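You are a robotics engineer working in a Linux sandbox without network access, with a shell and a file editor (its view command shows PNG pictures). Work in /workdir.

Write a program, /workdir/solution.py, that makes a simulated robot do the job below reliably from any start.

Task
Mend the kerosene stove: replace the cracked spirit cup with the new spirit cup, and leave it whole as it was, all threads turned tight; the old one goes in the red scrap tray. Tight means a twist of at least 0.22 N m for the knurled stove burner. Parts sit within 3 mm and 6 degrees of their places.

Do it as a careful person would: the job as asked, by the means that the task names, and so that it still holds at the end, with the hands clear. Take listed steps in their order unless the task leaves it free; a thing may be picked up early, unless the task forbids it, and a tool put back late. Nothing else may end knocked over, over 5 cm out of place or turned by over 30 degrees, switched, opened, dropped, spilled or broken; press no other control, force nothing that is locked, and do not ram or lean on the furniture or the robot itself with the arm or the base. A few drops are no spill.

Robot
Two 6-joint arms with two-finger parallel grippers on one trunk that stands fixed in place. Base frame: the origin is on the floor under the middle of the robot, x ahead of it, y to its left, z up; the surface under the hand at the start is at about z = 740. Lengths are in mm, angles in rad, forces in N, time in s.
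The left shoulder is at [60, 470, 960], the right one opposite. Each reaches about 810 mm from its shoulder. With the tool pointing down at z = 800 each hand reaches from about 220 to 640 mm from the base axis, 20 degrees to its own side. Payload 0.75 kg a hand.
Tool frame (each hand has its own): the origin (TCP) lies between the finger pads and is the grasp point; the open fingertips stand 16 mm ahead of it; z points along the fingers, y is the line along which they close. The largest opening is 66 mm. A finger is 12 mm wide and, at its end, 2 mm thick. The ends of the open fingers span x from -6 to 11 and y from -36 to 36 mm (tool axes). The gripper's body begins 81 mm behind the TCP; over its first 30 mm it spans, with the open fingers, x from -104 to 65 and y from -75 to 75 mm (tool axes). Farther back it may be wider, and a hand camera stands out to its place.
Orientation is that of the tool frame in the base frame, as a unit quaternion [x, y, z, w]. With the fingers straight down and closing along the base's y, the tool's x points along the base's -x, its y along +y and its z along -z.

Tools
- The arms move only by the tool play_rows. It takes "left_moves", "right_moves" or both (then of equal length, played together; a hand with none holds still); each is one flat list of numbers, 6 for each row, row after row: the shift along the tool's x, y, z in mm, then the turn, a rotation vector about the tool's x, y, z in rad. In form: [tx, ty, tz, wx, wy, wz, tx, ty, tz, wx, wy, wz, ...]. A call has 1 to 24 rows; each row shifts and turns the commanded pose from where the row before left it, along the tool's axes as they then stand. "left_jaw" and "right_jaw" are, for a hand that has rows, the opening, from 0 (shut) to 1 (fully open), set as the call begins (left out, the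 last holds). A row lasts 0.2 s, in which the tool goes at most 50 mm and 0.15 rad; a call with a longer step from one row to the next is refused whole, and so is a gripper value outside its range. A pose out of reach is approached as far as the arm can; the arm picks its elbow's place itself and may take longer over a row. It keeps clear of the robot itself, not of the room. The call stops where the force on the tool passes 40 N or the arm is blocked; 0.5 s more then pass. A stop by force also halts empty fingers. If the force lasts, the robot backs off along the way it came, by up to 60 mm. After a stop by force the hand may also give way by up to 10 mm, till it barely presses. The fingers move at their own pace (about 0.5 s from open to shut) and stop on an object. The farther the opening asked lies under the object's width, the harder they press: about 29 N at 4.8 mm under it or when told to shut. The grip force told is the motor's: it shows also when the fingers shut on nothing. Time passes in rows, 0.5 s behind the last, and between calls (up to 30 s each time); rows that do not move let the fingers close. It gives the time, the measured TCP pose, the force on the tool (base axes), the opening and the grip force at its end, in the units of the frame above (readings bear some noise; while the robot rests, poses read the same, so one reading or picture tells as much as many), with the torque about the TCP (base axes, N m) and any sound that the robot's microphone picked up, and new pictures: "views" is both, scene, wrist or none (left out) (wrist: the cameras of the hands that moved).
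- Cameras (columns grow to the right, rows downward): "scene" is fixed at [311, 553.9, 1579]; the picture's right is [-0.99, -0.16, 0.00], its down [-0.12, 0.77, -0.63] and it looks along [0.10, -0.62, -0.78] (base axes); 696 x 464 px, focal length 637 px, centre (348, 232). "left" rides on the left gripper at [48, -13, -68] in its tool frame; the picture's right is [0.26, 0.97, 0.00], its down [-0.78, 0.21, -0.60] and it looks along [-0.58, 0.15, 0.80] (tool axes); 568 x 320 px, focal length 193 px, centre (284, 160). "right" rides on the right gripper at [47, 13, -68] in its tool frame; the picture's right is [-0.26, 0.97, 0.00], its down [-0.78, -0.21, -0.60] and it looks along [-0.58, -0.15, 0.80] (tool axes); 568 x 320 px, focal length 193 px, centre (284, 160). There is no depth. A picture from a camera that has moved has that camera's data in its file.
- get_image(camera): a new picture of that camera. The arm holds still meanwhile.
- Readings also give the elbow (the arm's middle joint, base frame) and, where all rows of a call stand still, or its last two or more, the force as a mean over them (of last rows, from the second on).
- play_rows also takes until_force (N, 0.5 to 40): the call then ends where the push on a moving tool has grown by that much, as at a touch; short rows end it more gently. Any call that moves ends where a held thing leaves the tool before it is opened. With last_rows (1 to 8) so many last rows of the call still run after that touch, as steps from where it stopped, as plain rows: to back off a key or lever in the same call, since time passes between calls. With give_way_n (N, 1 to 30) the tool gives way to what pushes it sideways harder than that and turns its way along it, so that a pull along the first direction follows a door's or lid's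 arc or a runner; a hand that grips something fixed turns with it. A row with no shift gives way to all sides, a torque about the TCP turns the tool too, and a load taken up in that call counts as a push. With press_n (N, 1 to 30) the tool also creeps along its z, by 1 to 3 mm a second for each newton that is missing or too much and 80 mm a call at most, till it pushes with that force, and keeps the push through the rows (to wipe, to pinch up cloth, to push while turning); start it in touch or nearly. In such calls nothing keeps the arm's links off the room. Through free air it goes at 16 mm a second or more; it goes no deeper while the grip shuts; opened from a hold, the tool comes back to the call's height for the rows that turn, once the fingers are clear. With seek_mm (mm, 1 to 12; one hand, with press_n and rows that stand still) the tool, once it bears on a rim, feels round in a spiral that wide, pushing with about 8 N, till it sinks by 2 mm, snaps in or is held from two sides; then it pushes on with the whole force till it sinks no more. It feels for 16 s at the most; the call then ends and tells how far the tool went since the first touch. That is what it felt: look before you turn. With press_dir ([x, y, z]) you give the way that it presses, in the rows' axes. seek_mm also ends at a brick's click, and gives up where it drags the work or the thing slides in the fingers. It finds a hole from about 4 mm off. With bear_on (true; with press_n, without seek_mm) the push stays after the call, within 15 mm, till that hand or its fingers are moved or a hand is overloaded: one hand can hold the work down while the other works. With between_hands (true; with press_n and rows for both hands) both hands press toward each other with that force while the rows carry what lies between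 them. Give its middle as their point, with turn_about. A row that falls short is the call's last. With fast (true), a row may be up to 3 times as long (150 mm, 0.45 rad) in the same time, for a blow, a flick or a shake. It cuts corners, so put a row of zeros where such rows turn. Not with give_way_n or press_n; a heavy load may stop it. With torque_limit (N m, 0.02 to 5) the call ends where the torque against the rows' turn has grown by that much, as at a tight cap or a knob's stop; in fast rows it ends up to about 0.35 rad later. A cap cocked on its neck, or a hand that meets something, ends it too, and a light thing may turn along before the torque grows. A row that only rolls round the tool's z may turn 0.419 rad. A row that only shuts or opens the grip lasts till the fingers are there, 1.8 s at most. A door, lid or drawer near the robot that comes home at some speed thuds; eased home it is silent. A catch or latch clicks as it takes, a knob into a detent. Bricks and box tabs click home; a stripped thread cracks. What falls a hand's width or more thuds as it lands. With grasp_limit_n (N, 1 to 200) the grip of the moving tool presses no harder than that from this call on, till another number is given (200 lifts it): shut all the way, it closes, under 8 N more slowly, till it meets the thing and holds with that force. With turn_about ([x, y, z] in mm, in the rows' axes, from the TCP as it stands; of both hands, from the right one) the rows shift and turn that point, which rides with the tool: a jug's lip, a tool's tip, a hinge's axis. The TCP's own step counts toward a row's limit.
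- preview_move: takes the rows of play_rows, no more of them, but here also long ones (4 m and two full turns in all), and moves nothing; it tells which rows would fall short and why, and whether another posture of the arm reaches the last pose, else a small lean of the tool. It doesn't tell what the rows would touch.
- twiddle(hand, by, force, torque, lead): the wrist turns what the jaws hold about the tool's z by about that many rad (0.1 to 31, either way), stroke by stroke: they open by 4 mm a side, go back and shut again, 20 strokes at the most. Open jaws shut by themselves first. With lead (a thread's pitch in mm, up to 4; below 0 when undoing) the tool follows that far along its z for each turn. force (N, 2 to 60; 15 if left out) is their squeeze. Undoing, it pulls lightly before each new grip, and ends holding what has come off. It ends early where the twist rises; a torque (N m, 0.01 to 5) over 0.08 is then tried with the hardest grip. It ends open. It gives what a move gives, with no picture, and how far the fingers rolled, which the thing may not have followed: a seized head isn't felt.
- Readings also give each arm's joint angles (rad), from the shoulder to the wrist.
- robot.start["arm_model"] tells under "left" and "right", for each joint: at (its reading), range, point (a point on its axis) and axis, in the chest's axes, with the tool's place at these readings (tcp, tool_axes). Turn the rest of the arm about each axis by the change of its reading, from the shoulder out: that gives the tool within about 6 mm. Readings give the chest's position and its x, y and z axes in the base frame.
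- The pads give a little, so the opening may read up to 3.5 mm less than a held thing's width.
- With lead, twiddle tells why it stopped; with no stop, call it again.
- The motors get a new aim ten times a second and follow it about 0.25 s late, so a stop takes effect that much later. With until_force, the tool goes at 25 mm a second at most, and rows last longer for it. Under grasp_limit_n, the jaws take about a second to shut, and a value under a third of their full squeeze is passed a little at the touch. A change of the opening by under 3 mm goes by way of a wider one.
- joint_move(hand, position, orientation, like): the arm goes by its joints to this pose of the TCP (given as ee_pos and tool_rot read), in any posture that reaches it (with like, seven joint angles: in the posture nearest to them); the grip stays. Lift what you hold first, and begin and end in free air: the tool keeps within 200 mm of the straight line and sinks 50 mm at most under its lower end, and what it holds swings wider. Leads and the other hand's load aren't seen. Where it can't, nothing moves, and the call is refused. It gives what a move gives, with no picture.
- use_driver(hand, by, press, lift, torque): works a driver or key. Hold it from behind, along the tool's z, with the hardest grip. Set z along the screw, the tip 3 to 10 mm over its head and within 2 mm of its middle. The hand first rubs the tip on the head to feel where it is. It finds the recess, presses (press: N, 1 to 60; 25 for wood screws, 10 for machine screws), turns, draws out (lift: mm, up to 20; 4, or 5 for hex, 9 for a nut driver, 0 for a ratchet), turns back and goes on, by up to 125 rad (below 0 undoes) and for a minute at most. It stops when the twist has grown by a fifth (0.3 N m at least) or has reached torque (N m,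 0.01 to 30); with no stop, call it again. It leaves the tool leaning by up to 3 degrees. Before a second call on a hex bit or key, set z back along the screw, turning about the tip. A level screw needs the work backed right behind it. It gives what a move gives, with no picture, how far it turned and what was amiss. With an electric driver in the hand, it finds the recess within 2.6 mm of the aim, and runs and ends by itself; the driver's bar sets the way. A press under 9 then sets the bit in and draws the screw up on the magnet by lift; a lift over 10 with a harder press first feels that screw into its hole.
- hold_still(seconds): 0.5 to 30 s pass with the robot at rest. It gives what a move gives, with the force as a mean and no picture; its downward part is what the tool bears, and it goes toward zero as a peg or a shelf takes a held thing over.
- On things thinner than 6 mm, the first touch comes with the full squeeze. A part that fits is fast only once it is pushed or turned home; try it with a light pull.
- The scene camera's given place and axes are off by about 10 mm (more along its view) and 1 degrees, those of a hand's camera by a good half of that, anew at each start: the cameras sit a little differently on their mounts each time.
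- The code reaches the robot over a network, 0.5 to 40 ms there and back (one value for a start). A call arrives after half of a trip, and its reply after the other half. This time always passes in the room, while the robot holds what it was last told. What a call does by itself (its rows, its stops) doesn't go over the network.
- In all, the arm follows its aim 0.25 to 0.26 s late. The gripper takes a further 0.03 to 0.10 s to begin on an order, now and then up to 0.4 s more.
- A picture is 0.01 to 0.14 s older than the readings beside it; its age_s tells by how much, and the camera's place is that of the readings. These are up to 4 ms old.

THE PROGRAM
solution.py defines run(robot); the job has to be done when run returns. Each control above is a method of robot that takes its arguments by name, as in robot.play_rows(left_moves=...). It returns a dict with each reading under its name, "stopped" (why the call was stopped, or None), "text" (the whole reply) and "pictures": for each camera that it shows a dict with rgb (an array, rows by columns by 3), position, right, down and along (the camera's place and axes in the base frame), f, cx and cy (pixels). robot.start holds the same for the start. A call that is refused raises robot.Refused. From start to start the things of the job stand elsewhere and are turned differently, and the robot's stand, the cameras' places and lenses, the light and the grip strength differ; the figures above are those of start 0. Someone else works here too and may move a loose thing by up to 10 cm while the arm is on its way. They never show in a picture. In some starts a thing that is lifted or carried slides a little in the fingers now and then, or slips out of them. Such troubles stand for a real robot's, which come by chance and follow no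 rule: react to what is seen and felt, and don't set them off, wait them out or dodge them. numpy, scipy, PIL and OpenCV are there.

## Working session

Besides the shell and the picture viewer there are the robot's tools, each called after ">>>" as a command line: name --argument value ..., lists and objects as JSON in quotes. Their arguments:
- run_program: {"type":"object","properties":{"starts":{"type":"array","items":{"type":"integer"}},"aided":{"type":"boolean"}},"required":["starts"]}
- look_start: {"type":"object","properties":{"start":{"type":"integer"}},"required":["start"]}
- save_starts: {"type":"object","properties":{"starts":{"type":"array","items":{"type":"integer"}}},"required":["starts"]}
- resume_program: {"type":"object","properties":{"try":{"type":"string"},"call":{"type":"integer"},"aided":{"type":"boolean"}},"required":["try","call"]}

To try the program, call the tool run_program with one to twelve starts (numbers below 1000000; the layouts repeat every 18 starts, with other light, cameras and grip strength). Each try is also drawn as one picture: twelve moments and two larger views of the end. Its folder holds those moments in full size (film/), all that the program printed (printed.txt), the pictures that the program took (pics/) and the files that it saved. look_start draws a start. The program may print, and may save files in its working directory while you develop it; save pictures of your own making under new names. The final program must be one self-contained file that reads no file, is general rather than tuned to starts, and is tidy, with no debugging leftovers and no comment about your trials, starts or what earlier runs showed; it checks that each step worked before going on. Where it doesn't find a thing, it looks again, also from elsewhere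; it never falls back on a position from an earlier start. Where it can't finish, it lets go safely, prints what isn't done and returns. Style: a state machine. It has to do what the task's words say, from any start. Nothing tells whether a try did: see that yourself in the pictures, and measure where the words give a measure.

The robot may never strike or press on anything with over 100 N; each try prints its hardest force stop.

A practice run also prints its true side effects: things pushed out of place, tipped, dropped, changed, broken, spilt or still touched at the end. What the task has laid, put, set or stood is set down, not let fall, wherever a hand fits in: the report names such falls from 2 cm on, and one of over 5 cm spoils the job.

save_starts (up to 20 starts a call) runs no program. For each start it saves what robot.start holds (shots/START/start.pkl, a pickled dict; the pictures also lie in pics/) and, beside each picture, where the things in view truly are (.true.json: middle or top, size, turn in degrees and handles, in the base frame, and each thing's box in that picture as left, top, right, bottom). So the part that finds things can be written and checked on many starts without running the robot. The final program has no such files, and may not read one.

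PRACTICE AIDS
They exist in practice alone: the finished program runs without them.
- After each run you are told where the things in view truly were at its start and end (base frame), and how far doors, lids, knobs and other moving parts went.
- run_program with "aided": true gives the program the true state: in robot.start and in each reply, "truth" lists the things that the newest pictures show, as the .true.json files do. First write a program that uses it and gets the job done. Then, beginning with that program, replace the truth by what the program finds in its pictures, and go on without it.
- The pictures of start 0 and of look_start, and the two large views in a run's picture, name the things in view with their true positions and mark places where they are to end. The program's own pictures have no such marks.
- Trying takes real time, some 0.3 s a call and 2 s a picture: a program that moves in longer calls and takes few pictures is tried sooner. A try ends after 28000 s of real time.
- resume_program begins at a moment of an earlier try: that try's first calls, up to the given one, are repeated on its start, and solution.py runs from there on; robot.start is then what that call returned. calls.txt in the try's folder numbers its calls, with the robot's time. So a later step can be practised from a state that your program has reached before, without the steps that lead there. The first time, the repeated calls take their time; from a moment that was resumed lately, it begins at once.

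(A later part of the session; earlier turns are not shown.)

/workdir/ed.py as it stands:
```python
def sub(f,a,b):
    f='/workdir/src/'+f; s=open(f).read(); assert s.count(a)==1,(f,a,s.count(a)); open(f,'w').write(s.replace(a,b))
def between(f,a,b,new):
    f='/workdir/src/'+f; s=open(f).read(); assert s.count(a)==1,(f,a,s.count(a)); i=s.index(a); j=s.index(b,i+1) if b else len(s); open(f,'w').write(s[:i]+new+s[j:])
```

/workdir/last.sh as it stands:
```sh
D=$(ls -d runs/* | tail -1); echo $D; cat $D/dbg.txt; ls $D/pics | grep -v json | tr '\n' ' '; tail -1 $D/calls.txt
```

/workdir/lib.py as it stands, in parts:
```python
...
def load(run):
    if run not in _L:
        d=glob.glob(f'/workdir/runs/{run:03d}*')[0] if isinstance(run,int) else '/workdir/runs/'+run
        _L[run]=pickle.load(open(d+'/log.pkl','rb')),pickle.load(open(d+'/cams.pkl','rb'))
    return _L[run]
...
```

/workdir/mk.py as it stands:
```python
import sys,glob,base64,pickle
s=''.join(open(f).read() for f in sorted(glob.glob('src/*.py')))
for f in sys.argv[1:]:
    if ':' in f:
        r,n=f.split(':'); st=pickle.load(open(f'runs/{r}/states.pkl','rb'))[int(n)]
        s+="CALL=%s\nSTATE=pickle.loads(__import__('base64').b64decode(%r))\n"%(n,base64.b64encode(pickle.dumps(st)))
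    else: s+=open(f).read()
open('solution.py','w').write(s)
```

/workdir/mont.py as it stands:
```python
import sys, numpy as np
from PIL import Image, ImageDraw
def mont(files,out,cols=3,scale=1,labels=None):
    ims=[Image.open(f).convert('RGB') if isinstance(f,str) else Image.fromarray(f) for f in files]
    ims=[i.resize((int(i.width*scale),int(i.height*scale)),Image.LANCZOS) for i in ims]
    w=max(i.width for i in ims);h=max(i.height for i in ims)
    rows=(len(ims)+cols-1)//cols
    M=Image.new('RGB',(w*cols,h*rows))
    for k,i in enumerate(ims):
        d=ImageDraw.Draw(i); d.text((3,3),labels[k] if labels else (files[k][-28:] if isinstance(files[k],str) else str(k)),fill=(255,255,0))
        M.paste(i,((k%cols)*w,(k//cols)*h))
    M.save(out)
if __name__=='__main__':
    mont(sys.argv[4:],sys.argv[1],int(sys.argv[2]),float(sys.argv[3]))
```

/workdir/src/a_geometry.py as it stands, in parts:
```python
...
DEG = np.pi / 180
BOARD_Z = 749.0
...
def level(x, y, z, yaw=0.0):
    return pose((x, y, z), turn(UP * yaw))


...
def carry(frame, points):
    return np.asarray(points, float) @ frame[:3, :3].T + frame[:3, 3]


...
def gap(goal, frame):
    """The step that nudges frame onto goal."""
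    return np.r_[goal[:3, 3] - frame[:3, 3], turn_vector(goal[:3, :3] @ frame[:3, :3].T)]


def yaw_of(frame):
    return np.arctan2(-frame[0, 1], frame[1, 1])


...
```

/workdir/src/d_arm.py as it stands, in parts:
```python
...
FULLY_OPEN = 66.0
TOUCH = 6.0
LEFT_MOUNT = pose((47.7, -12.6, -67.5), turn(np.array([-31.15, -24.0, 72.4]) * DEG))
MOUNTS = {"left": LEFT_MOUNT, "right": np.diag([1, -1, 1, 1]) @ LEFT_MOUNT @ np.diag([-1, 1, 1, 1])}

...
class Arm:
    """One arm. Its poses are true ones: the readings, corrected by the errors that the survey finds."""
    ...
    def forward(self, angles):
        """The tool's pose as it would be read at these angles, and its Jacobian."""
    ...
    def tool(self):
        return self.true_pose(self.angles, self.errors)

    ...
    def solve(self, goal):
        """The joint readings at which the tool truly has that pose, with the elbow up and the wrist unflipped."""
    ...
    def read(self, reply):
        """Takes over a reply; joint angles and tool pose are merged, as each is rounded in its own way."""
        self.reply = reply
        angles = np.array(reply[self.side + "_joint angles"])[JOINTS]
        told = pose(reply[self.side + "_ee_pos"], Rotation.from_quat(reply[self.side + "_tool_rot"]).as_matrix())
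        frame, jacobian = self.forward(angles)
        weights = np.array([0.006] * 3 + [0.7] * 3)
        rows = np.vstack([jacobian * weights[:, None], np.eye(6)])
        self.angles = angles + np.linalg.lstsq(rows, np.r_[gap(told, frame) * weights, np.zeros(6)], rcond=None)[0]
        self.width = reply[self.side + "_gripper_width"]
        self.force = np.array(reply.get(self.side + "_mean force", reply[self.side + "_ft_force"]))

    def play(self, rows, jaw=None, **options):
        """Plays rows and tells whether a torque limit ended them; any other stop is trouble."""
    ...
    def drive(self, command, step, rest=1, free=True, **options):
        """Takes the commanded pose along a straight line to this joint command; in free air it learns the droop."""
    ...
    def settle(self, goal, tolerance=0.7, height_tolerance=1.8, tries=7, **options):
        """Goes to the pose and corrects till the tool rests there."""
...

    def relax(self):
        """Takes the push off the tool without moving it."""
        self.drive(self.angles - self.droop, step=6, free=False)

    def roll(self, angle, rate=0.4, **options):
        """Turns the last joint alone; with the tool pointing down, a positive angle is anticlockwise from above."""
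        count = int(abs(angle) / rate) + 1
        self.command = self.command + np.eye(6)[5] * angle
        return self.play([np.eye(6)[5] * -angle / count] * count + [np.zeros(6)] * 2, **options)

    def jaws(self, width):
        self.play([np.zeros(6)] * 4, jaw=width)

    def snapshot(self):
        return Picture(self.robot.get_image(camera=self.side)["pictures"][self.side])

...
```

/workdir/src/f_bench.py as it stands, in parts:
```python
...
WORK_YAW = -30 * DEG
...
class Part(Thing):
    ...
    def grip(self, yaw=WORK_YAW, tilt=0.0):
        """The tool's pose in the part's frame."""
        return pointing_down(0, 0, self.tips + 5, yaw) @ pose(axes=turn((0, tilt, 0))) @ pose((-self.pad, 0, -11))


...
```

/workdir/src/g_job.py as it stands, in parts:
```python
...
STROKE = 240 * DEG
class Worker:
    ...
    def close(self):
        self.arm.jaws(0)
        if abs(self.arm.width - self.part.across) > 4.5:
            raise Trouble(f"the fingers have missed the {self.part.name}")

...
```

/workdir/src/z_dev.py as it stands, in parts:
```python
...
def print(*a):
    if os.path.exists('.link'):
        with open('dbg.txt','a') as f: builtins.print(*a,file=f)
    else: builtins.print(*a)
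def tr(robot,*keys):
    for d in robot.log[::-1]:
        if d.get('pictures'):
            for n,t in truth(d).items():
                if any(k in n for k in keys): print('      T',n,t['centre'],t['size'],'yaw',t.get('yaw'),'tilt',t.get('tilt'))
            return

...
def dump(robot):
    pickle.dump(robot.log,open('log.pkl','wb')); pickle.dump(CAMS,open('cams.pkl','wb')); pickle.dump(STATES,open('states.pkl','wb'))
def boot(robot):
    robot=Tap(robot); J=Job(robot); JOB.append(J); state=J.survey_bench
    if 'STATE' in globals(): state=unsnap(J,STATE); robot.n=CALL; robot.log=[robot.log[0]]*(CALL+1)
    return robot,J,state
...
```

```bash
cd /workdir && sh last.sh
```

```text
runs/016_start0
    learn 283 left True [153 186  33  34] [408.32 125.53   1.55] cam [-0.1 -0.   0.1 -0.  -0.   0. ]
    settle 285 [ 0.  -0.3 -0.5  0.3  0.2 -0. ]
    settle 293 [ 0.6 -0.9 -1.3 -0.  -0.  -0.2]
293 469s screw_in burner
    close 294 36.7 29.0
closed 294 z 1.6 [-0.1 -0.7] F [0.46 0.01 0.  ] T [0.06, 0.08, -0.03] lag 0.0026 q6 2.396 w 36.7 None
rolled 296 z 0.5 [1.5 0.1] F [-0.34  0.41  0.32] T [-0.17, -0.07, 0.11] lag -0.0100 q6 -1.780 w 36.7 None
      T knurled stove burner [401.0, 131.0, 863.0] [38.0, 38.0, 47.0] yaw 152.0 tilt 0
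      T brass stove tank [405.0, 119.0, 833.0] [159.0, 143.0, 168.0] yaw -92.0 tilt 0
    settle 304 [-0.8 -0.5 -0.8  0.  -0.1  0.1]
304 489s screw_in burner
    close 305 36.7 28.8
closed 305 z -0.2 [-0.  -0.1] F [-6.    5.28  0.32] T [-0.12, -0.42, 0.03] lag 0.0025 q6 2.389 w 36.7 None
rolled 307 z -1.1 [-0.2  0.2] F [-2.52  2.4   0.14] T [0.13, -0.08, 0.09] lag -0.0053 q6 -1.792 w 36.7 None
      T knurled stove burner [402.0, 130.0, 862.0] [38.0, 38.0, 47.0] yaw -88.0 tilt 0
      T brass stove tank [406.0, 118.0, 833.0] [159.0, 143.0, 168.0] yaw -92.0 tilt 0
    settle 312 [ 0.1  0.2  1.1  0.  -0.1 -0. ]
312 504s screw_in burner
    close 313 37.1 29.0
closed 313 z -3.1 [0.2 0.1] F [ 4.86 -4.49 -0.06] T [-0.02, -0.03, 0.0] lag 0.0059 q6 2.398 w 37.1 None
rolled 315 z -3.8 [ 1.8 -1.2] F [-0.56  0.85 -0.12] T [-0.11, -0.25, 0.05] lag -0.0079 q6 -1.777 w 37.1 None
      T knurled stove burner [400.0, 132.0, 861.0] [38.0, 38.0, 47.0] yaw 33.0 tilt 0
      T brass stove tank [403.0, 120.0, 833.0] [159.0, 143.0, 168.0] yaw -96.0 tilt 0
    settle 321 [ 0.2  0.6 -1.4 -0.   0.2 -0.2]
321 524s screw_in burner
    close 322 36.7 29.0
closed 322 z -1.6 [0.7 1. ] F [-3.54  2.68  0.36] T [0.08, 0.14, 0.0] lag -0.0029 q6 2.393 w 36.7 None
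rolled 324 z -2.2 [-6.2 -1.3] F [ 0.7   0.49 -0.01] T [0.13, 0.19, 0.08] lag -0.0032 q6 -1.796 w 36.7 None
      T knurled stove burner [406.0, 130.0, 860.0] [38.0, 38.0, 47.0] yaw 154.0 tilt 0
      T brass stove tank [408.0, 118.0, 833.0] [159.0, 143.0, 168.0] yaw -104.0 tilt 0
    settle 330 [ 0.5  0.2  0.4 -0.1  0.   0.2]
330 543s screw_in burner
    close 331 36.7 28.7
closed 331 z -4.1 [-0.2 -0.6] F [ 5.91 -5.48 -0.02] T [0.07, 0.21, -0.06] lag 0.0040 q6 2.393 w 36.7 None
rolled 333 z -4.9 [-0.4 -3.2] F [ 2.39 -1.3  -0.04] T [0.06, -0.02, 0.18] lag -0.0114 q6 -1.781 w 36.7 None
      T knurled stove burner [403.0, 134.0, 859.0] [38.0, 38.0, 47.0] yaw -85.0 tilt 0
      T brass stove tank [391.0, 129.0, 833.0] [159.0, 143.0, 168.0] yaw 180.0 tilt 0
    settle 338 [-0.1 -0.7 -0.1  0.2 -0.  -0.3]
338 562s screw_in burner
    close 339 36.7 28.6
closed 339 z -3.8 [-0.3 -0.7] F [-4.99  5.88  0.03] T [-0.15, -0.44, 0.05] lag -0.0072 q6 2.395 w 36.7 None
rolled 341 z -4.4 [0.7 2. ] F [-2.24  2.37  0.77] T [-0.03, 0.17, 0.28] lag -0.0157 q6 -1.786 w 36.7 None
      T knurled stove burner [399.0, 127.0, 859.0] [38.0, 38.0, 47.0] yaw 42.0 tilt 0
      T brass stove tank [410.0, 120.0, 833.0] [159.0, 143.0, 168.0] yaw -50.0 tilt 0
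    settle 347 [ 0.2  0.2  1.1 -0.2 -0.1  0.2]
347 582s screw_in burner
    close 348 36.7 29.0
closed 348 z -5.0 [1.1 0.2] F [ 5.04 -5.73 -0.22] T [0.03, 0.28, 0.0] lag -0.0021 q6 2.397 w 36.7 None
rolled 350 z -4.8 [-3.3 -6. ] F [ 1.48 -0.25 -0.25] T [0.02, 0.04, 0.16] lag -0.0148 q6 -1.779 w 37.1 None
350 594s screw_in burner
      T knurled stove burner [409.0, 138.0, 859.0] [38.0, 38.0, 47.0] yaw 163.0 tilt 0
      T brass stove tank [408.0, 151.0, 833.0] [159.0, 143.0, 168.0] yaw 72.0 tilt 0
327_left.png 329_left.png 346_left.png 357_left.png 366_left.png 376_left.png 385_left.png 394_left.png 402_left.png 351 593.9 s get_image
```

```bash
cd /workdir && cat > t12.py <<'E'
from lib import *
class R: pass
X=[];Y=[]
for run in (13,15,16):
    log,cams=load(run); r=R(); r.start=load(13)[0][0]; A=Arm(r,'left',np.zeros(17))
    S=pickle.load(open(glob.glob(f'runs/{run:03d}*')[0]+'/states.pkl','rb')); S.update({n:c['snap'] for n,c in cams.items()})
    for n,s in S.items():
        if n<2: continue
        d=log[n]
        if 'left_joint angles' not in d: d=log[n-1]
        A.read(d); J=A.forward(A.angles)[1]
        tau=J.T@np.r_[np.array(d['left_ft_force'])/1000,d['left_torque']]
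        X.append(s['arms'][0][0]-A.angles); Y.append(tau)
X=np.array(X);Y=np.array(Y)
for j in range(6):
    p=np.polyfit(X[:,j],Y[:,j],1); print(j,p,np.corrcoef(X[:,j],Y[:,j])[0,1],X[:,j].std(),Y[:,j].std())
E
python3 t12.py
```

```text
0 [-8.1   0.03] -0.17561071768857325 0.0056348820340185735 0.25979249974169166
1 [-58.63  -0.02] -0.7087257004099538 0.011403597773259727 0.9433885872644421
2 [-148.35    0.95] -0.7202646183249837 0.005956607321924915 1.226857353981208
3 [-1.05  0.01] -0.06025244783348214 0.006828084614326906 0.1188768833894391
4 [1.14 0.02] 0.0059001490689029245 0.003917263126749468 0.7552266258439678
5 [-3.52  0.02] -0.42374022033520725 0.006925384594148323 0.05753513821219982
```

```bash
cd /workdir && cat > e12.py <<'E'
def run(robot):
    robot,J,state=boot(robot); A=J.arm; start=A.tool
    def rep(tag):
        r=A.reply; tau=A.forward(A.angles)[1].T@np.r_[A.force/1000,r['left_torque']]
        print(tag,robot.n,(gap(A.tool,start)*K).round(1)[:5],'F',A.force.round(1),'T',r['left_torque'],'lag',((A.command-A.angles)*1000).round(1),'tau',tau.round(2),'q6 %.3f'%A.angles[5],A.width,r['stopped'])
    try:
        J.close(); rep('closed')
        for i in range(6):
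            A.drive(A.command+np.linalg.solve(A.forward(A.angles)[1],[0,0,-2,0,0,0]),step=5,rest=3,free=False); rep('press')
            if A.force[2]>15: break
        A.snapshot(); tr(robot,'burner','tank')
        t=A.roll(-STROKE,rate=0.1,torque_limit=0.15); rep('rolled'); print(A.reply['text'])
        A.snapshot(); tr(robot,'burner','tank')
        for i in range(6):
            A.drive(A.command+np.linalg.solve(A.forward(A.angles)[1],[0,0,-2,0,0,0]),step=5,rest=3,free=False); rep('press')
            if A.force[2]>15: break
        for i in range(14):
            A.roll(-1*DEG); rep('tighten')
            if i%2: A.snapshot(); tr(robot,'burner','tank')
            if A.reply['left_torque'][2]>.6: break
        A.snapshot(); tr(robot,'burner','tank')
    except Exception: print(traceback.format_exc())
    finally: dump(robot)
E
python3 mk.py 016_start0:330 e12.py
```

```text
(no output)
```

>>> resume_program --try "016_start0" --call 330 --aided true

```text
start 0: the program ran to its end; ended at 590 s after 39 calls; force stops 0; side effects: kero burner is still touched; picture: runs/017_start0/film.png
truly, at the start (base frame, mm): new spirit cup middle [343.0, -71.0, 756.0], turned -125.0 degrees; steel wind collar middle [404.0, 130.0, 880.0], turned -90.0 degrees; perforated outer cap middle [404.0, 130.0, 886.0], turned -90.0 degrees; black pan grate middle [404.0, 130.0, 915.0], turned -90.0 degrees; knurled stove burner middle [404.0, 130.0, 859.0], turned -90.0 degrees; cracked spirit cup middle [404.0, 130.0, 840.0], turned -90.0 degrees; kero scrap top [444.0, -60.0, 753.0], turned -90.0 degrees; red scrap tray middle [444.0, -60.0, 763.0], turned -90.0 degrees; brass stove tank middle [409.0, 118.0, 833.0], turned -90.0 degrees;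 kerosene stove board middle [379.0, 130.0, 750.0], turned -90.0 degrees; kerosene stove leaflet middle [699.0, 23.0, 873.0], turned -100.0 degrees
truly, at the end (base frame, mm): new spirit cup middle [406.0, 126.0, 840.0], turned -163.0 degrees; copper inner cap middle [417.0, 297.0, 760.0], turned -89.0 degrees; perforated outer cap middle [487.0, 291.0, 765.0], turned -146.0 degrees; knurled stove burner middle [406.0, 127.0, 859.0], turned -32.0 degrees; cracked spirit cup middle [444.0, -59.0, 760.0], turned -56.0 degrees; kero scrap top [444.0, -60.0, 753.0], turned -90.0 degrees; brass stove tank middle [404.0, 114.0, 833.0], turned -121.0 degrees; kerosene stove board middle [379.0, 130.0, 750.0], turned -90.0 degrees; red scrap tray middle [444.0, -60.0, 763.0], turned -90.0 degrees; kerosene stove leaflet middle [699.0, 23.0, 873.0], turned -100.0 degrees; teal pack towel middle [415.0, -612.0, 761.0], its own corners [[511.0, -531.0, 741.0], [486.0, -605.0, 741.0], [375.0, -714.0, 758.0], [432.0, -541.0, 747.0]], 22% lying open
```

```bash
cd /workdir && sh last.sh
```

```text
runs/017_start0
    close 331 36.7 28.7
closed 331 [ 0.9  0.8  0.1 -0.1 -0.1] F [ 5.8 -5.4 -0.1] T [0.12, 0.21, -0.08] lag [  6.  -16.7  12.5   1.5  -3.4   4. ] tau [ 0.04 -0.43 -2.2  -0.07 -1.35 -0.1 ] q6 2.393 36.7 None
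press 332 [ 0.8  0.7  0.1 -0.2 -0.2] F [ 6.1 -5.5  1.9] T [0.16, 0.43, -0.04] lag [  5.9 -13.1  13.2   1.3  -6.1   4.3] tau [-0.11 -1.25 -2.65 -0.   -1.21 -0.08] q6 2.393 36.7 None
press 333 [ 1.   0.8 -0.  -0.3 -0.3] F [ 5.4 -4.6  3.8] T [0.16, 0.44, -0.03] lag [ 6.4 -9.3 13.4  0.9 -7.7  4.9] tau [-0.18 -2.03 -2.78 -0.03 -0.95 -0.07] q6 2.393 36.7 None
press 334 [ 1.   0.8  0.  -0.4 -0.3] F [ 4.7 -3.3  5.9] T [0.2, 0.46, -0.04] lag [ 6.4 -5.  13.2  0.8 -9.5  5.2] tau [-0.38 -2.88 -2.88 -0.14 -0.61 -0.08] q6 2.393 36.7 None
press 335 [ 1.   0.8  0.  -0.5 -0.4] F [ 3.5 -2.5  7.5] T [0.15, 0.45, -0.01] lag [  6.5  -1.   13.3   0.4 -11.4   5.2] tau [-0.29 -3.6  -2.95 -0.06 -0.38 -0.05] q6 2.393 36.7 None
press 336 [ 1.1  0.8 -0.1 -0.5 -0.5] F [ 2.5 -1.2  9.5] T [0.19, 0.44, -0.02] lag [  6.4   2.2  14.6   0.6 -14.8   4.2] tau [-0.4  -4.39 -2.96 -0.15 -0.02 -0.06] q6 2.395 36.7 None
press 337 [ 1.1  0.7 -0.  -0.6 -0.6] F [ 1.4 -0.6 11. ] T [0.16, 0.42, -0.01] lag [  6.4   6.1  15.1   0.4 -16.7   4.5] tau [-0.25 -5.03 -3.   -0.09  0.21 -0.04] q6 2.395 36.7 None
      T knurled stove burner [403.0, 131.0, 860.0] [38.0, 38.0, 47.0] yaw 154.0 tilt 0
      T brass stove tank [404.0, 118.0, 833.0] [159.0, 143.0, 168.0] yaw -105.0 tilt 0
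   STOP 340 stopped in row 8 (left hand): the torque grew by the amount asked; the commanded pose is now the measured one
rolled 340 [ 1.2 -0.6 -1.1  1.1 -0.9] F [-2.4  3.1 -0.2] T [-0.12, -0.12, -0.2] lag [0. 0. 0. 0. 0. 0.] tau [-0.07  0.29  1.11 -0.14  0.6  -0.19] q6 -0.628 36.7 stopped in row 8 (left hand): the torque grew by the amount asked; the commanded pose is now the measured one
time_s: 565.6
left_ee_pos: [407.7, 134.3, 866.5]
left_tool_rot: [0.663, 0.747, 0.035, -0.011]
left_ft_force: [-2.4, 3.1, -0.2]
left_torque: [-0.12, -0.12, -0.2]
left_gripper_width: 36.7
left_finger_force: 28.9
left_joint angles: [0.796, 0.567, 0.0, 1.396, -0.073, 1.206, -0.628]
left_elbow: [208.1, 319.1, 1181.2]
right_ee_pos: [251.2, -416.2, 1083.0]
right_tool_rot: [-0.011, 1.0, 0.011, -0.011]
right_ft_force: [0.8, -0.2, 0.6]
right_torque: [-0.01, -0.01, -0.04]
right_gripper_width: 65.9
right_finger_force: 0.1
right_joint angles: [0.246, -0.517, 0.0, 1.981, 0.028, 1.695, 0.227]
right_elbow: [-34.0, -494.2, 1249.9]
left joints allow a turn about the tool's z of: [2.443, -3.665]
chest position: [-0.0, 0.1, 960.0]
chest axes: [[1.0, 0.0, 0.0], [0.0, 1.0, 0.0], [0.0, 0.0, 1.0]]
stopped in row 8 (left hand): the torque grew by the amount asked; the commanded pose is now the measured one
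      T knurled stove burner [403.0, 130.0, 859.0] [38.0, 38.0, 47.0] yaw -20.0 tilt 0
      T brass stove tank [403.0, 117.0, 833.0] [159.0, 143.0, 168.0] yaw -111.0 tilt 0
press 342 [ 1.2 -0.5 -1.1  1.1 -0.8] F [-2.   2.2  0.5] T [-0.08, 0.08, -0.16] lag [-0.4  2.5  2.6  1.3 -5.6 -3.3] tau [ 0.08  0.05  0.81  0.04  0.58 -0.16] q6 -0.625 36.7 None
press 343 [ 1.2 -0.6 -1.1  1.1 -0.8] F [-1.4  2.1  3.4] T [0.01, 0.24, -0.12] lag [ -0.3   5.4   4.9   0.8 -10.3  -4.6] tau [-0.13 -1.24  0.04 -0.01  0.69 -0.14] q6 -0.623 36.7 None
press 344 [ 1.3 -0.6 -1.1  1.1 -0.8] F [-1.3  1.6  6.2] T [0.14, 0.44, -0.11] lag [ -0.2   8.    7.5   0.7 -15.4  -6. ] tau [-0.02 -2.39 -0.61  0.05  0.85 -0.14] q6 -0.621 36.7 None
press 345 [ 1.3 -0.5 -1.1  1.2 -0.9] F [-1.5  2.5  9.9] T [0.12, 0.43, -0.07] lag [ -0.   11.3   8.7   0.5 -18.7  -6. ] tau [-0.31 -4.12 -1.4  -0.06  1.01 -0.1 ] q6 -0.621 36.7 None
press 346 [ 1.6 -0.6 -1.1  1.3 -1. ] F [-1.4  1.8 13.2] T [0.13, 0.45, -0.07] lag [  0.1  14.1  11.1   0.4 -22.7  -8.5] tau [-0.08 -5.76 -2.47 -0.01  0.92 -0.1 ] q6 -0.618 36.7 None
press 347 [ 1.7 -0.7 -1.1  1.3 -1. ] F [-2.6  2.6 14.9] T [0.22, 0.35, -0.02] lag [  0.1  16.9  13.3   0.3 -26.5  -8.1] tau [-0.04 -6.48 -2.51 -0.09  1.21 -0.05] q6 -0.618 36.7 None
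tighten 348 [ 2.3 -1.3 -1.2  1.6 -1.4] F [-1.9  1.9 13.5] T [0.19, 0.41, 0.12] lag [  0.5  17.6  11.8  -0.5 -20.4 -16.1] tau [-0.15 -5.88 -2.43  0.04  1.02  0.09] q6 -0.627 36.7 None
tighten 349 [ 3.  -1.6 -1.3  2.  -2.1] F [ 0.  -0.  13.5] T [0.13, 0.47, 0.24] lag [  1.8  20.8   5.6  -2.5  -8.5 -18.8] tau [-0.24 -6.14 -3.3   0.16  0.45  0.21] q6 -0.642 36.7 None
      T knurled stove burner [405.0, 128.0, 859.0] [38.0, 38.0, 47.0] yaw -21.0 tilt 0
      T brass stove tank [404.0, 115.0, 833.0] [159.0, 143.0, 168.0] yaw -112.0 tilt 0
tighten 351 [ 3.5 -2.  -1.4  1.9 -2.4] F [-2.9  2.  10.6] T [0.08, 0.1, 0.32] lag [  3.4  20.    6.6  -6.4  -6.7 -19.8] tau [-0.07 -4.72 -1.7   0.15  0.86  0.31] q6 -0.658 36.7 None
tighten 352 [ 3.9 -2.2 -1.4  2.  -2.5] F [-4.6  4.1  9.3] T [-0.14, -0.06, 0.39] lag [  3.8  19.    8.4  -6.7  -6.9 -17. ] tau [-0.27 -4.07 -0.74  0.2   1.13  0.4 ] q6 -0.679 36.7 None
      T knurled stove burner [405.0, 128.0, 859.0] [38.0, 38.0, 47.0] yaw -23.0 tilt 0
      T brass stove tank [405.0, 115.0, 833.0] [159.0, 143.0, 168.0] yaw -114.0 tilt 0
tighten 354 [ 3.9 -2.2 -1.4  2.  -2.5] F [-1.6  1.6 10.5] T [-0.11, 0.27, 0.46] lag [  3.7  19.    8.4  -6.6  -6.8 -29.2] tau [-0.47 -4.8  -2.07  0.33  0.61  0.45] q6 -0.684 36.7 None
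tighten 355 [ 4.  -2.4 -1.3  2.  -2.6] F [-1.3  0.8 10.1] T [-0.02, 0.54, 0.41] lag [  4.1  18.9   8.8  -7.9  -6.5 -25.8] tau [-0.24 -4.43 -1.97  0.49  0.68  0.38] q6 -0.705 36.7 None
      T knurled stove burner [406.0, 128.0, 859.0] [38.0, 38.0, 47.0] yaw -24.0 tilt 0
      T brass stove tank [405.0, 115.0, 833.0] [159.0, 143.0, 168.0] yaw -115.0 tilt 0
tighten 357 [ 4.  -2.4 -1.2  2.1 -2.7] F [-1.5  1.   9.3] T [-0.01, 0.21, 0.44] lag [  4.2  19.5   8.   -8.6  -5.4 -22.5] tau [-0.28 -4.22 -1.87  0.29  0.53  0.43] q6 -0.726 36.7 None
tighten 358 [ 4.3 -2.7 -1.3  2.3 -2.8] F [ 1.1 -1.  11. ] T [-0.02, 0.56, 0.39] lag [  4.3  19.7   7.3  -8.3  -2.1 -25.5] tau [-0.39 -5.11 -3.12  0.4   0.1   0.37] q6 -0.740 36.7 None
      T knurled stove burner [406.0, 127.0, 859.0] [38.0, 38.0, 47.0] yaw -26.0 tilt 0
      T brass stove tank [405.0, 114.0, 833.0] [159.0, 143.0, 168.0] yaw -116.0 tilt 0
tighten 360 [ 4.3 -2.9 -1.3 -2.3  2.9] F [-1.7  1.   8.8] T [0.02, 0.25, 0.39] lag [  4.3  19.6   7.5  -9.   -1.8 -20. ] tau [-0.18 -3.93 -1.65  0.3   0.59  0.38] q6 -0.763 36.7 None
tighten 361 [ 4.2 -2.8 -1.2 -2.3  2.8] F [-3.7  3.   7.5] T [-0.31, -0.08, 0.45] lag [  4.2  19.3   8.2  -8.9  -3.3 -22.3] tau [-0.25 -3.48 -0.85  0.36  0.7   0.46] q6 -0.778 36.7 None
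      T knurled stove burner [406.0, 127.0, 859.0] [38.0, 38.0, 47.0] yaw -28.0 tilt 0
      T brass stove tank [405.0, 114.0, 833.0] [159.0, 143.0, 168.0] yaw -117.0 tilt 0
tighten 363 [ 4.4 -3.2 -1.5 -2.4  2.9] F [ 0.9 -1.5 11.1] T [-0.01, 0.57, 0.4] lag [  4.   18.9   7.9  -9.   -0.4 -25.8] tau [-0.19 -5.18 -3.21  0.48  0.07  0.38] q6 -0.792 36.7 None
tighten 364 [ 4.5 -3.1 -1.5 -2.3  2.8] F [-4.   3.1  7.6] T [-0.27, -0.06, 0.48] lag [  4.2  18.3   9.   -9.1  -1.9 -22.5] tau [-0.23 -3.46 -0.76  0.38  0.79  0.49] q6 -0.813 36.7 None
      T knurled stove burner [406.0, 127.0, 859.0] [38.0, 38.0, 47.0] yaw -30.0 tilt 0
      T brass stove tank [405.0, 114.0, 833.0] [159.0, 143.0, 168.0] yaw -119.0 tilt 0
tighten 366 [ 4.5 -3.3 -1.5 -2.3  2.8] F [ 0.2 -0.7  9.4] T [0.11, 0.29, 0.36] lag [  4.3  18.2   9.2  -9.9  -1.6 -19.9] tau [-0.17 -4.33 -2.5   0.23  0.18  0.34] q6 -0.833 36.7 None
tighten 367 [ 4.4 -3.3 -1.5 -2.4  2.8] F [-3.4  2.9  7.9] T [-0.25, -0.12, 0.4] lag [  4.2  18.3   9.1  -9.9  -1.6 -22.2] tau [-0.28 -3.68 -1.04  0.24  0.64  0.41] q6 -0.848 36.7 None
      T knurled stove burner [406.0, 127.0, 859.0] [38.0, 38.0, 47.0] yaw -32.0 tilt 0
      T brass stove tank [404.0, 114.0, 833.0] [159.0, 143.0, 168.0] yaw -121.0 tilt 0
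      T knurled stove burner [406.0, 127.0, 859.0] [38.0, 38.0, 47.0] yaw -32.0 tilt 0
      T brass stove tank [404.0, 114.0, 833.0] [159.0, 143.0, 168.0] yaw -121.0 tilt 0
389_left.png 393_left.png 402_left.png 405_left.png 408_left.png 411_left.png 414_left.png 417_left.png 420_left.png 421_left.png 369 589.8 s get_image
```

```bash
cd /workdir && python3 - <<'E'
from ed import *
sub('d_arm.py','''    def relax(self):''','''    def bear_down(self, force):
        """Pushes straight down on what the tool touches, with about that force."""
        for _ in range(3):
            if self.force[2] < 0.8 * force:
                torques = self.forward(self.angles)[1][2] / 1000 * (self.force[2] - force)
                self.drive(self.command + torques / STIFFNESS, step=8, rest=2, free=False)

    def relax(self):''')
sub('d_arm.py','''TOUCH = 6.0
''','''TOUCH = 6.0
STIFFNESS = 200.0
''')
sub('d_arm.py','''reply[self.side + "_ft_force"]))
''','''reply[self.side + "_ft_force"]))
        self.twist = reply[self.side + "_torque"][2]
''')
E
cat > e13.py <<'E'
def run(robot):
    robot,J,state=boot(robot); A=J.arm; start=A.tool
    def rep(tag):
        r=A.reply
        print(tag,robot.n,(A.tool[:3,3]-start[:3,3]).round(1),'lean',(A.tool[:2,2]*57.3).round(1),'F',A.force.round(1),'T',r['left_torque'],'lag',((A.command-A.angles)*1000).round(1),'q6 %.3f'%A.angles[5],A.width,r['stopped'])
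    try:
        for stroke in range(7):
            J.close(); rep('closed'); A.bear_down(12); rep('press')
            t=A.roll(-STROKE,rate=0.2 if stroke<4 else .12,torque_limit=0.15); rep('rolled')
            if t: break
            A.relax(); rep('relax'); at=carry(A.tool,(0,0,11)); A.jaws(J.part.opening); rep('open'); A.snapshot(); tr(robot,'burner','tank')
            A.roll(STROKE); rep('back'); A.settle(level(*at[:2],BOARD_Z+86+3,yaw_of(J.bench.stove))@J.part.grip(WORK_YAW+STROKE/2),tolerance=1,step=5)
        A.snapshot(); tr(robot,'burner','tank')
        A.bear_down(22); rep('press')
        for i in range(14):
            A.roll(-1*DEG); rep('tighten')
            if i%2: A.snapshot(); tr(robot,'burner','tank')
            if A.twist>1: break
    except Exception: print(traceback.format_exc())
    finally: dump(robot)
E
python3 mk.py 016_start0:293 e13.py
```

```text
(no output)
```

>>> resume_program --try "016_start0" --call 293 --aided true

```text
start 0: the program ran to its end; ended at 578 s after 63 calls; force stops 0; side effects: kero burner is still touched; picture: runs/018_start0/film.png
truly, at the start (base frame, mm): new spirit cup middle [343.0, -71.0, 756.0], turned -125.0 degrees; steel wind collar middle [404.0, 130.0, 880.0], turned -90.0 degrees; perforated outer cap middle [404.0, 130.0, 886.0], turned -90.0 degrees; black pan grate middle [404.0, 130.0, 915.0], turned -90.0 degrees; knurled stove burner middle [404.0, 130.0, 859.0], turned -90.0 degrees; cracked spirit cup middle [404.0, 130.0, 840.0], turned -90.0 degrees; kero scrap top [444.0, -60.0, 753.0], turned -90.0 degrees; red scrap tray middle [444.0, -60.0, 763.0], turned -90.0 degrees; brass stove tank middle [409.0, 118.0, 833.0], turned -90.0 degrees;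 kerosene stove board middle [379.0, 130.0, 750.0], turned -90.0 degrees; kerosene stove leaflet middle [699.0, 23.0, 873.0], turned -100.0 degrees
truly, at the end (base frame, mm): new spirit cup middle [401.0, 131.0, 840.0], turned -131.0 degrees; copper inner cap middle [417.0, 297.0, 760.0], turned -89.0 degrees; perforated outer cap middle [486.0, 291.0, 765.0], turned -146.0 degrees; knurled stove burner middle [400.0, 132.0, 859.0], turned 0.0 degrees; cracked spirit cup middle [443.0, -58.0, 760.0], turned -56.0 degrees; kero scrap top [444.0, -60.0, 753.0], turned -90.0 degrees; brass stove tank middle [405.0, 120.0, 833.0], turned -88.0 degrees; kerosene stove board middle [379.0, 130.0, 750.0], turned -90.0 degrees; red scrap tray middle [444.0, -60.0, 763.0], turned -90.0 degrees; kerosene stove leaflet middle [699.0, 23.0, 873.0], turned -100.0 degrees; teal pack towel middle [415.0, -612.0, 761.0], its own corners [[511.0, -531.0, 741.0], [486.0, -605.0, 741.0], [375.0, -714.0, 758.0], [432.0, -541.0, 747.0]], 22% lying open
```

```bash
cd /workdir && sh last.sh | sed 's/\[38.0, 38.0, 47.0\]//; s/\[159.0, 143.0, 168.0\]//; s/knurled stove//; s/brass stove//'
```

```text
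runs/018_start0
    close 294 36.7 28.8
closed 294 [ 0.7 -0.3 -0.2] lean [ 0.1 -0.1] F [ 1.2 -0.7  0.6] T [0.14, 0.18, -0.07] lag [ 4.9 -9.   9.5 -0.3 -8.1  2.5] q6 2.396 36.7 None
press 295 [ 0.8 -0.1  0. ] lean [ 0.2 -0. ] F [ 0.5 -0.  12.6] T [0.02, 0.18, 0.0] lag [ 5.  18.8 24.9  1.1 -8.9  2.5] q6 2.396 36.7 None
rolled 296 [ 0.1 -0.8 -1. ] lean [ 0.  -0.1] F [-0.4  0.8 10.9] T [-0.28, -0.11, 0.13] lag [ 3.7 17.2 23.9  0.2 -7.2 -6.5] q6 -1.784 36.7 None
relax 297 [-0.1 -1.1 -1.2] lean [ 0.1 -0.1] F [ 1.6 -0.6 -0.7] T [-0.08, 0.12, -0.05] lag [  1.  -12.1   5.4   0.1  -9.5   3.6] q6 -1.784 36.7 None
open 298 [-0.2 -0.8 -1.1] lean [0.1 0.1] F [-1.1  1.2 -1.5] T [-0.02, -0.08, -0.02] lag [  0.6 -12.    5.8   1.6 -11.4   3.4] q6 -1.784 46.8 None
      T  burner [402.0, 131.0, 863.0]  yaw 152.0 tilt 0
      T  tank [407.0, 119.0, 833.0]  yaw -88.0 tilt 0
back 300 [ 0.3 -1.9 -0.7] lean [ 0.2 -0.2] F [-0.7  0.3 -0.9] T [0.0, 0.01, -0.08] lag [  0.7 -11.7   6.7  -1.9  -7.    9.6] q6 2.398 46.8 None
    settle 304 [ 0.8 -0.5  1.3 -0.2 -0.3  0.1]
    close 305 36.7 28.9
closed 305 [-0.  -0.5 -4. ] lean [-0.2  0.2] F [ 2.5 -2.   0.1] T [0.18, 0.41, 0.0] lag [  2.2 -10.6   8.2   0.5  -7.    1.2] q6 2.391 36.7 None
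press 306 [ 0.1 -0.3 -3.9] lean [-0.2  0.1] F [ 0.8 -0.7 12.6] T [0.04, 0.2, 0.0] lag [ 3.3 18.7 23.4  0.  -7.  -0.2] q6 2.393 36.7 None
rolled 307 [-0.  -0.3 -4.9] lean [-0.1  0.2] F [ 1.4 -1.5 11.4] T [-0.19, 0.03, 0.15] lag [ 2.  18.1 20.8  3.6 -3.3 -7. ] q6 -1.789 36.7 None
relax 308 [-0.2 -0.6 -5.1] lean [-0.1  0.2] F [ 1.2 -1.4 -0.3] T [0.07, 0.0, 0.05] lag [ 2.1 -8.6  5.9 -2.  -7.9  6.2] q6 -1.792 36.7 None
open 309 [ 0.  -0.7 -5. ] lean [-0.1  0.1] F [ 0.  -0.4 -0.4] T [0.02, 0.05, 0.03] lag [ 2.  -8.5  6.  -1.5 -7.   6.1] q6 -1.792 46.8 None
      T  burner [402.0, 131.0, 862.0]  yaw -88.0 tilt 0
      T  tank [407.0, 119.0, 833.0]  yaw -88.0 tilt 0
back 311 [ 1.2 -1.4 -4.8] lean [0.3 0. ] F [ 1.7 -1.4  0.1] T [0.05, 0.1, -0.09] lag [ 1.8 -8.9  7.1 -0.1 -1.7 11.9] q6 2.391 46.8 None
    settle 312 [-0.5  0.3  1.8 -0.1  0.1  0. ]
    close 313 37.1 28.7
closed 313 [-0.1 -0.9 -4.2] lean [0.  0.1] F [ 5.  -5.1 -0.1] T [0.02, -0.27, 0.04] lag [  0.4 -22.4  13.2   3.4  -4.5   3.1] q6 2.400 37.1 None
press 314 [-0.  -0.6 -4.1] lean [0.1 0. ] F [ 5.  -4.8  9.7] T [0.02, 0.0, -0.03] lag [ 1.1  8.9 26.1  4.  -1.5  3.3] q6 2.400 37.1 None
rolled 315 [-0.   0.3 -5. ] lean [ 0. -0.] F [ 3.7 -3.5  6.8] T [0.0, -0.05, 0.04] lag [ 3.   9.5 21.8  3.4  1.5  3.4] q6 -1.789 37.1 None
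relax 316 [-0.2  0.  -5.1] lean [ 0. -0.] F [-1.7  1.5  0.1] T [0.05, -0.08, -0.02] lag [  1.9 -12.8   6.3   1.   -4.8   3.2] q6 -1.789 37.1 None
open 317 [-0.3  0.1 -5. ] lean [-0. -0.] F [ 0.6 -0.6 -1.5] T [-0.01, -0.04, 0.01] lag [  1.9 -12.6   6.4   1.   -5.7   3.2] q6 -1.789 47.2 None
      T  burner [401.0, 131.0, 861.0]  yaw 33.0 tilt 0
      T  tank [406.0, 119.0, 833.0]  yaw -88.0 tilt 0
back 319 [-0.  -1.  -4.6] lean [ 0.1 -0.3] F [ 1.6 -1.6 -0.5] T [0.01, -0.07, -0.11] lag [  1.3 -11.9   6.6  -1.9  -1.   14. ] q6 2.389 47.2 None
    settle 320 [ 0.4  0.2  0.5 -0.1 -0.1 -0.1]
    close 321 36.7 28.5
closed 321 [-0.7 -0.2 -3. ] lean [-0.1  0.1] F [ 1.4 -1.8 -0.6] T [0.24, -0.11, -0.01] lag [  0.4 -22.1   0.4  -0.   -6.4   5.4] q6 2.397 36.7 None
press 323 [-0.6  0.1 -2.7] lean [-0.1  0.1] F [ 0.6 -0.3 14.4] T [0.06, 0.16, 0.02] lag [ 1.  21.7 23.9  1.3 -7.3  5.5] q6 2.397 36.7 None
rolled 324 [-0.3 -0.1 -4.1] lean [-0.2  0.1] F [-0.9  0.2 11.7] T [-0.29, -0.14, 0.11] lag [ 1.2 18.7 24.   2.1 -5.  -1.9] q6 -1.785 36.7 None
relax 325 [-0.4 -0.3 -4.3] lean [-0.2  0.1] F [-1.5  1.4  0.4] T [-0.16, -0.21, -0.05] lag [  1.9 -12.7   7.1   1.2  -6.4   4. ] q6 -1.787 36.7 None
open 326 [-0.4 -0.4 -4.2] lean [-0.1  0.1] F [-1.2  1.2 -1.2] T [-0.06, -0.02, -0.01] lag [  1.8 -12.6   7.2   1.1  -6.4   3.9] q6 -1.787 46.8 None
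      T  burner [401.0, 131.0, 860.0]  yaw 154.0 tilt 0
      T  tank [406.0, 119.0, 833.0]  yaw -88.0 tilt 0
back 328 [-0.4 -0.2 -3.8] lean [-0.1  0.2] F [-0.   0.  -0.6] T [-0.04, -0.09, -0.06] lag [  1.7 -12.5   8.4   1.4  -8.5  10. ] q6 2.396 46.8 None
    settle 329 [ 0.5  0.6  1.2 -0.  -0.3  0.1]
    close 330 36.7 28.5
closed 330 [-1.1 -0.4 -3.5] lean [-0.1 -0.1] F [ 3.6 -3.4 -0.5] T [-0.11, -0.31, -0.02] lag [  2.4 -23.1  11.3  -1.1  -5.    2.5] q6 2.391 36.7 None
press 332 [-0.9  0.1 -3.4] lean [ 0.  -0.2] F [ 4.8 -4.5 14. ] T [-0.01, 0.29, 0.02] lag [ 2.8 17.7 28.4  1.3 -1.8  2.4] q6 2.391 36.7 None
   STOP 333 stopped in row 23 (left hand): the torque grew by the amount asked; the commanded pose is now the measured one
rolled 333 [-1.6  0.9 -4.2] lean [-0. -0.] F [-0.7  1.1  0.7] T [-0.2, 0.06, -0.24] lag [0. 0. 0. 0. 0. 0.] q6 -0.126 36.7 stopped in row 23 (left hand): the torque grew by the amount asked; the commanded pose is now the measured one
      T  burner [401.0, 132.0, 859.0]  yaw 9.0 tilt 0
      T  tank [405.0, 120.0, 833.0]  yaw -88.0 tilt 0
press 335 [-1.2  1.4 -3.9] lean [ 0. -0.] F [-1.   1.1 23. ] T [-0.2, -0.08, 0.03] lag [ 1.2 52.6 27.2  1.4  0.1 -3.8] q6 -0.122 36.7 None
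tighten 336 [-1.2  1.3 -3.9] lean [ 0.1 -0. ] F [-1.4  1.2 23.4] T [-0.21, -0.12, 0.17] lag [  1.   52.7  27.1   1.9   0.5 -20.5] q6 -0.122 36.7 None
tighten 337 [-1.1  1.4 -3.9] lean [ 0. -0.] F [-1.2  0.6 24.4] T [-0.17, -0.05, 0.28] lag [  1.2  52.6  27.3   1.7   0.3 -20.5] q6 -0.140 36.7 None
      T  burner [401.0, 132.0, 859.0]  yaw 8.0 tilt 0
      T  tank [405.0, 120.0, 833.0]  yaw -88.0 tilt 0
tighten 339 [-1.1  1.3 -3.8] lean [ 0.  -0.1] F [-0.7  0.8 24.4] T [-0.16, -0.1, 0.32] lag [  1.5  52.7  27.2   1.1   0.5 -19.1] q6 -0.159 36.7 None
tighten 340 [-1.1  1.4 -4. ] lean [ 0. -0.] F [-0.9  0.8 24.3] T [-0.19, -0.14, 0.35] lag [  1.4  52.4  27.3   1.5   0.2 -22.9] q6 -0.172 36.7 None
      T  burner [401.0, 132.0, 859.0]  yaw 6.0 tilt 0
      T  tank [405.0, 120.0, 833.0]  yaw -88.0 tilt 0
tighten 342 [-1.2  1.4 -4. ] lean [ 0. -0.] F [-0.7 -0.2 24.5] T [-0.08, 0.03, 0.38] lag [  1.3  52.3  27.3   1.3   0.1 -24.3] q6 -0.188 36.7 None
tighten 343 [-1.1  1.4 -4. ] lean [-0.  -0.1] F [-0.9  0.2 24.2] T [-0.17, -0.08, 0.41] lag [  1.6  52.2  27.3   0.9   0.3 -22.9] q6 -0.207 36.7 None
      T  burner [401.0, 132.0, 859.0]  yaw 4.0 tilt 0
      T  tank [405.0, 120.0, 833.0]  yaw -88.0 tilt 0
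tighten 345 [-1.3  1.4 -4.1] lean [-0.1 -0.1] F [-0.9  0.4 23.4] T [-0.11, -0.08, 0.44] lag [  1.7  52.3  26.9   0.1   0.3 -22.7] q6 -0.225 36.7 None
tighten 346 [-1.3  1.4 -4.2] lean [-0.1 -0.1] F [-0.8  0.4 23.6] T [-0.12, -0.07, 0.42] lag [  1.8  52.   26.9  -0.1   0.1 -21.4] q6 -0.244 36.7 None
      T  burner [400.0, 132.0, 859.0]  yaw 2.0 tilt 0
      T  tank [405.0, 120.0, 833.0]  yaw -88.0 tilt 0
tighten 348 [-1.3  1.4 -4.3] lean [-0.1 -0.1] F [-0.8  0.5 23. ] T [-0.11, -0.04, 0.48] lag [  1.9  51.9  26.8  -0.5   0.4 -24.7] q6 -0.258 36.7 None
tighten 349 [-1.2  1.5 -4.6] lean [-0.2 -0.1] F [-0.1  0.1 23.5] T [-0.09, -0.05, 0.5] lag [  2.7  51.1  27.1  -1.8   0.4 -25.7] q6 -0.274 36.7 None
      T  burner [400.0, 132.0, 859.0]  yaw 1.0 tilt 0
      T  tank [405.0, 120.0, 833.0]  yaw -88.0 tilt 0
tighten 351 [-1.2  1.7 -5.1] lean [-0.2 -0.1] F [ 0.1 -0.1 23.2] T [-0.13, -0.04, 0.41] lag [  3.1  50.7  26.2  -2.    1.5 -22.7] q6 -0.295 36.7 None
tighten 352 [-1.2  1.7 -5.5] lean [-0.2 -0.1] F [-0.4 -0.4 22. ] T [-0.05, -0.05, 0.43] lag [  3.1  49.8  26.4  -2.1   1.5 -21.2] q6 -0.314 37.1 None
      T  burner [400.0, 132.0, 859.0]  yaw 0.0 tilt 0
      T  tank [405.0, 120.0, 833.0]  yaw -88.0 tilt 0
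tighten 354 [-1.1  1.8 -5.6] lean [-0.2 -0.1] F [-0.1 -0.3 22.2] T [-0.08, -0.03, 0.42] lag [  3.5  49.3  26.6  -2.3   1.6 -20.2] q6 -0.332 37.1 None
tighten 355 [-1.   1.9 -6.1] lean [-0.3 -0.1] F [-0.3  0.1 22.3] T [-0.1, -0.08, 0.48] lag [  3.7  48.2  26.9  -2.4   1.4 -16.9] q6 -0.353 37.1 None
      T  burner [400.0, 132.0, 859.0]  yaw 0.0 tilt 0
      T  tank [405.0, 120.0, 833.0]  yaw -88.0 tilt 0
348_left.png 359_left.png 368_left.png 378_left.png 385_left.png 389_left.png 392_left.png 396_left.png 399_left.png 402_left.png 405_left.png 408_left.png 356 578.0 s get_image
```

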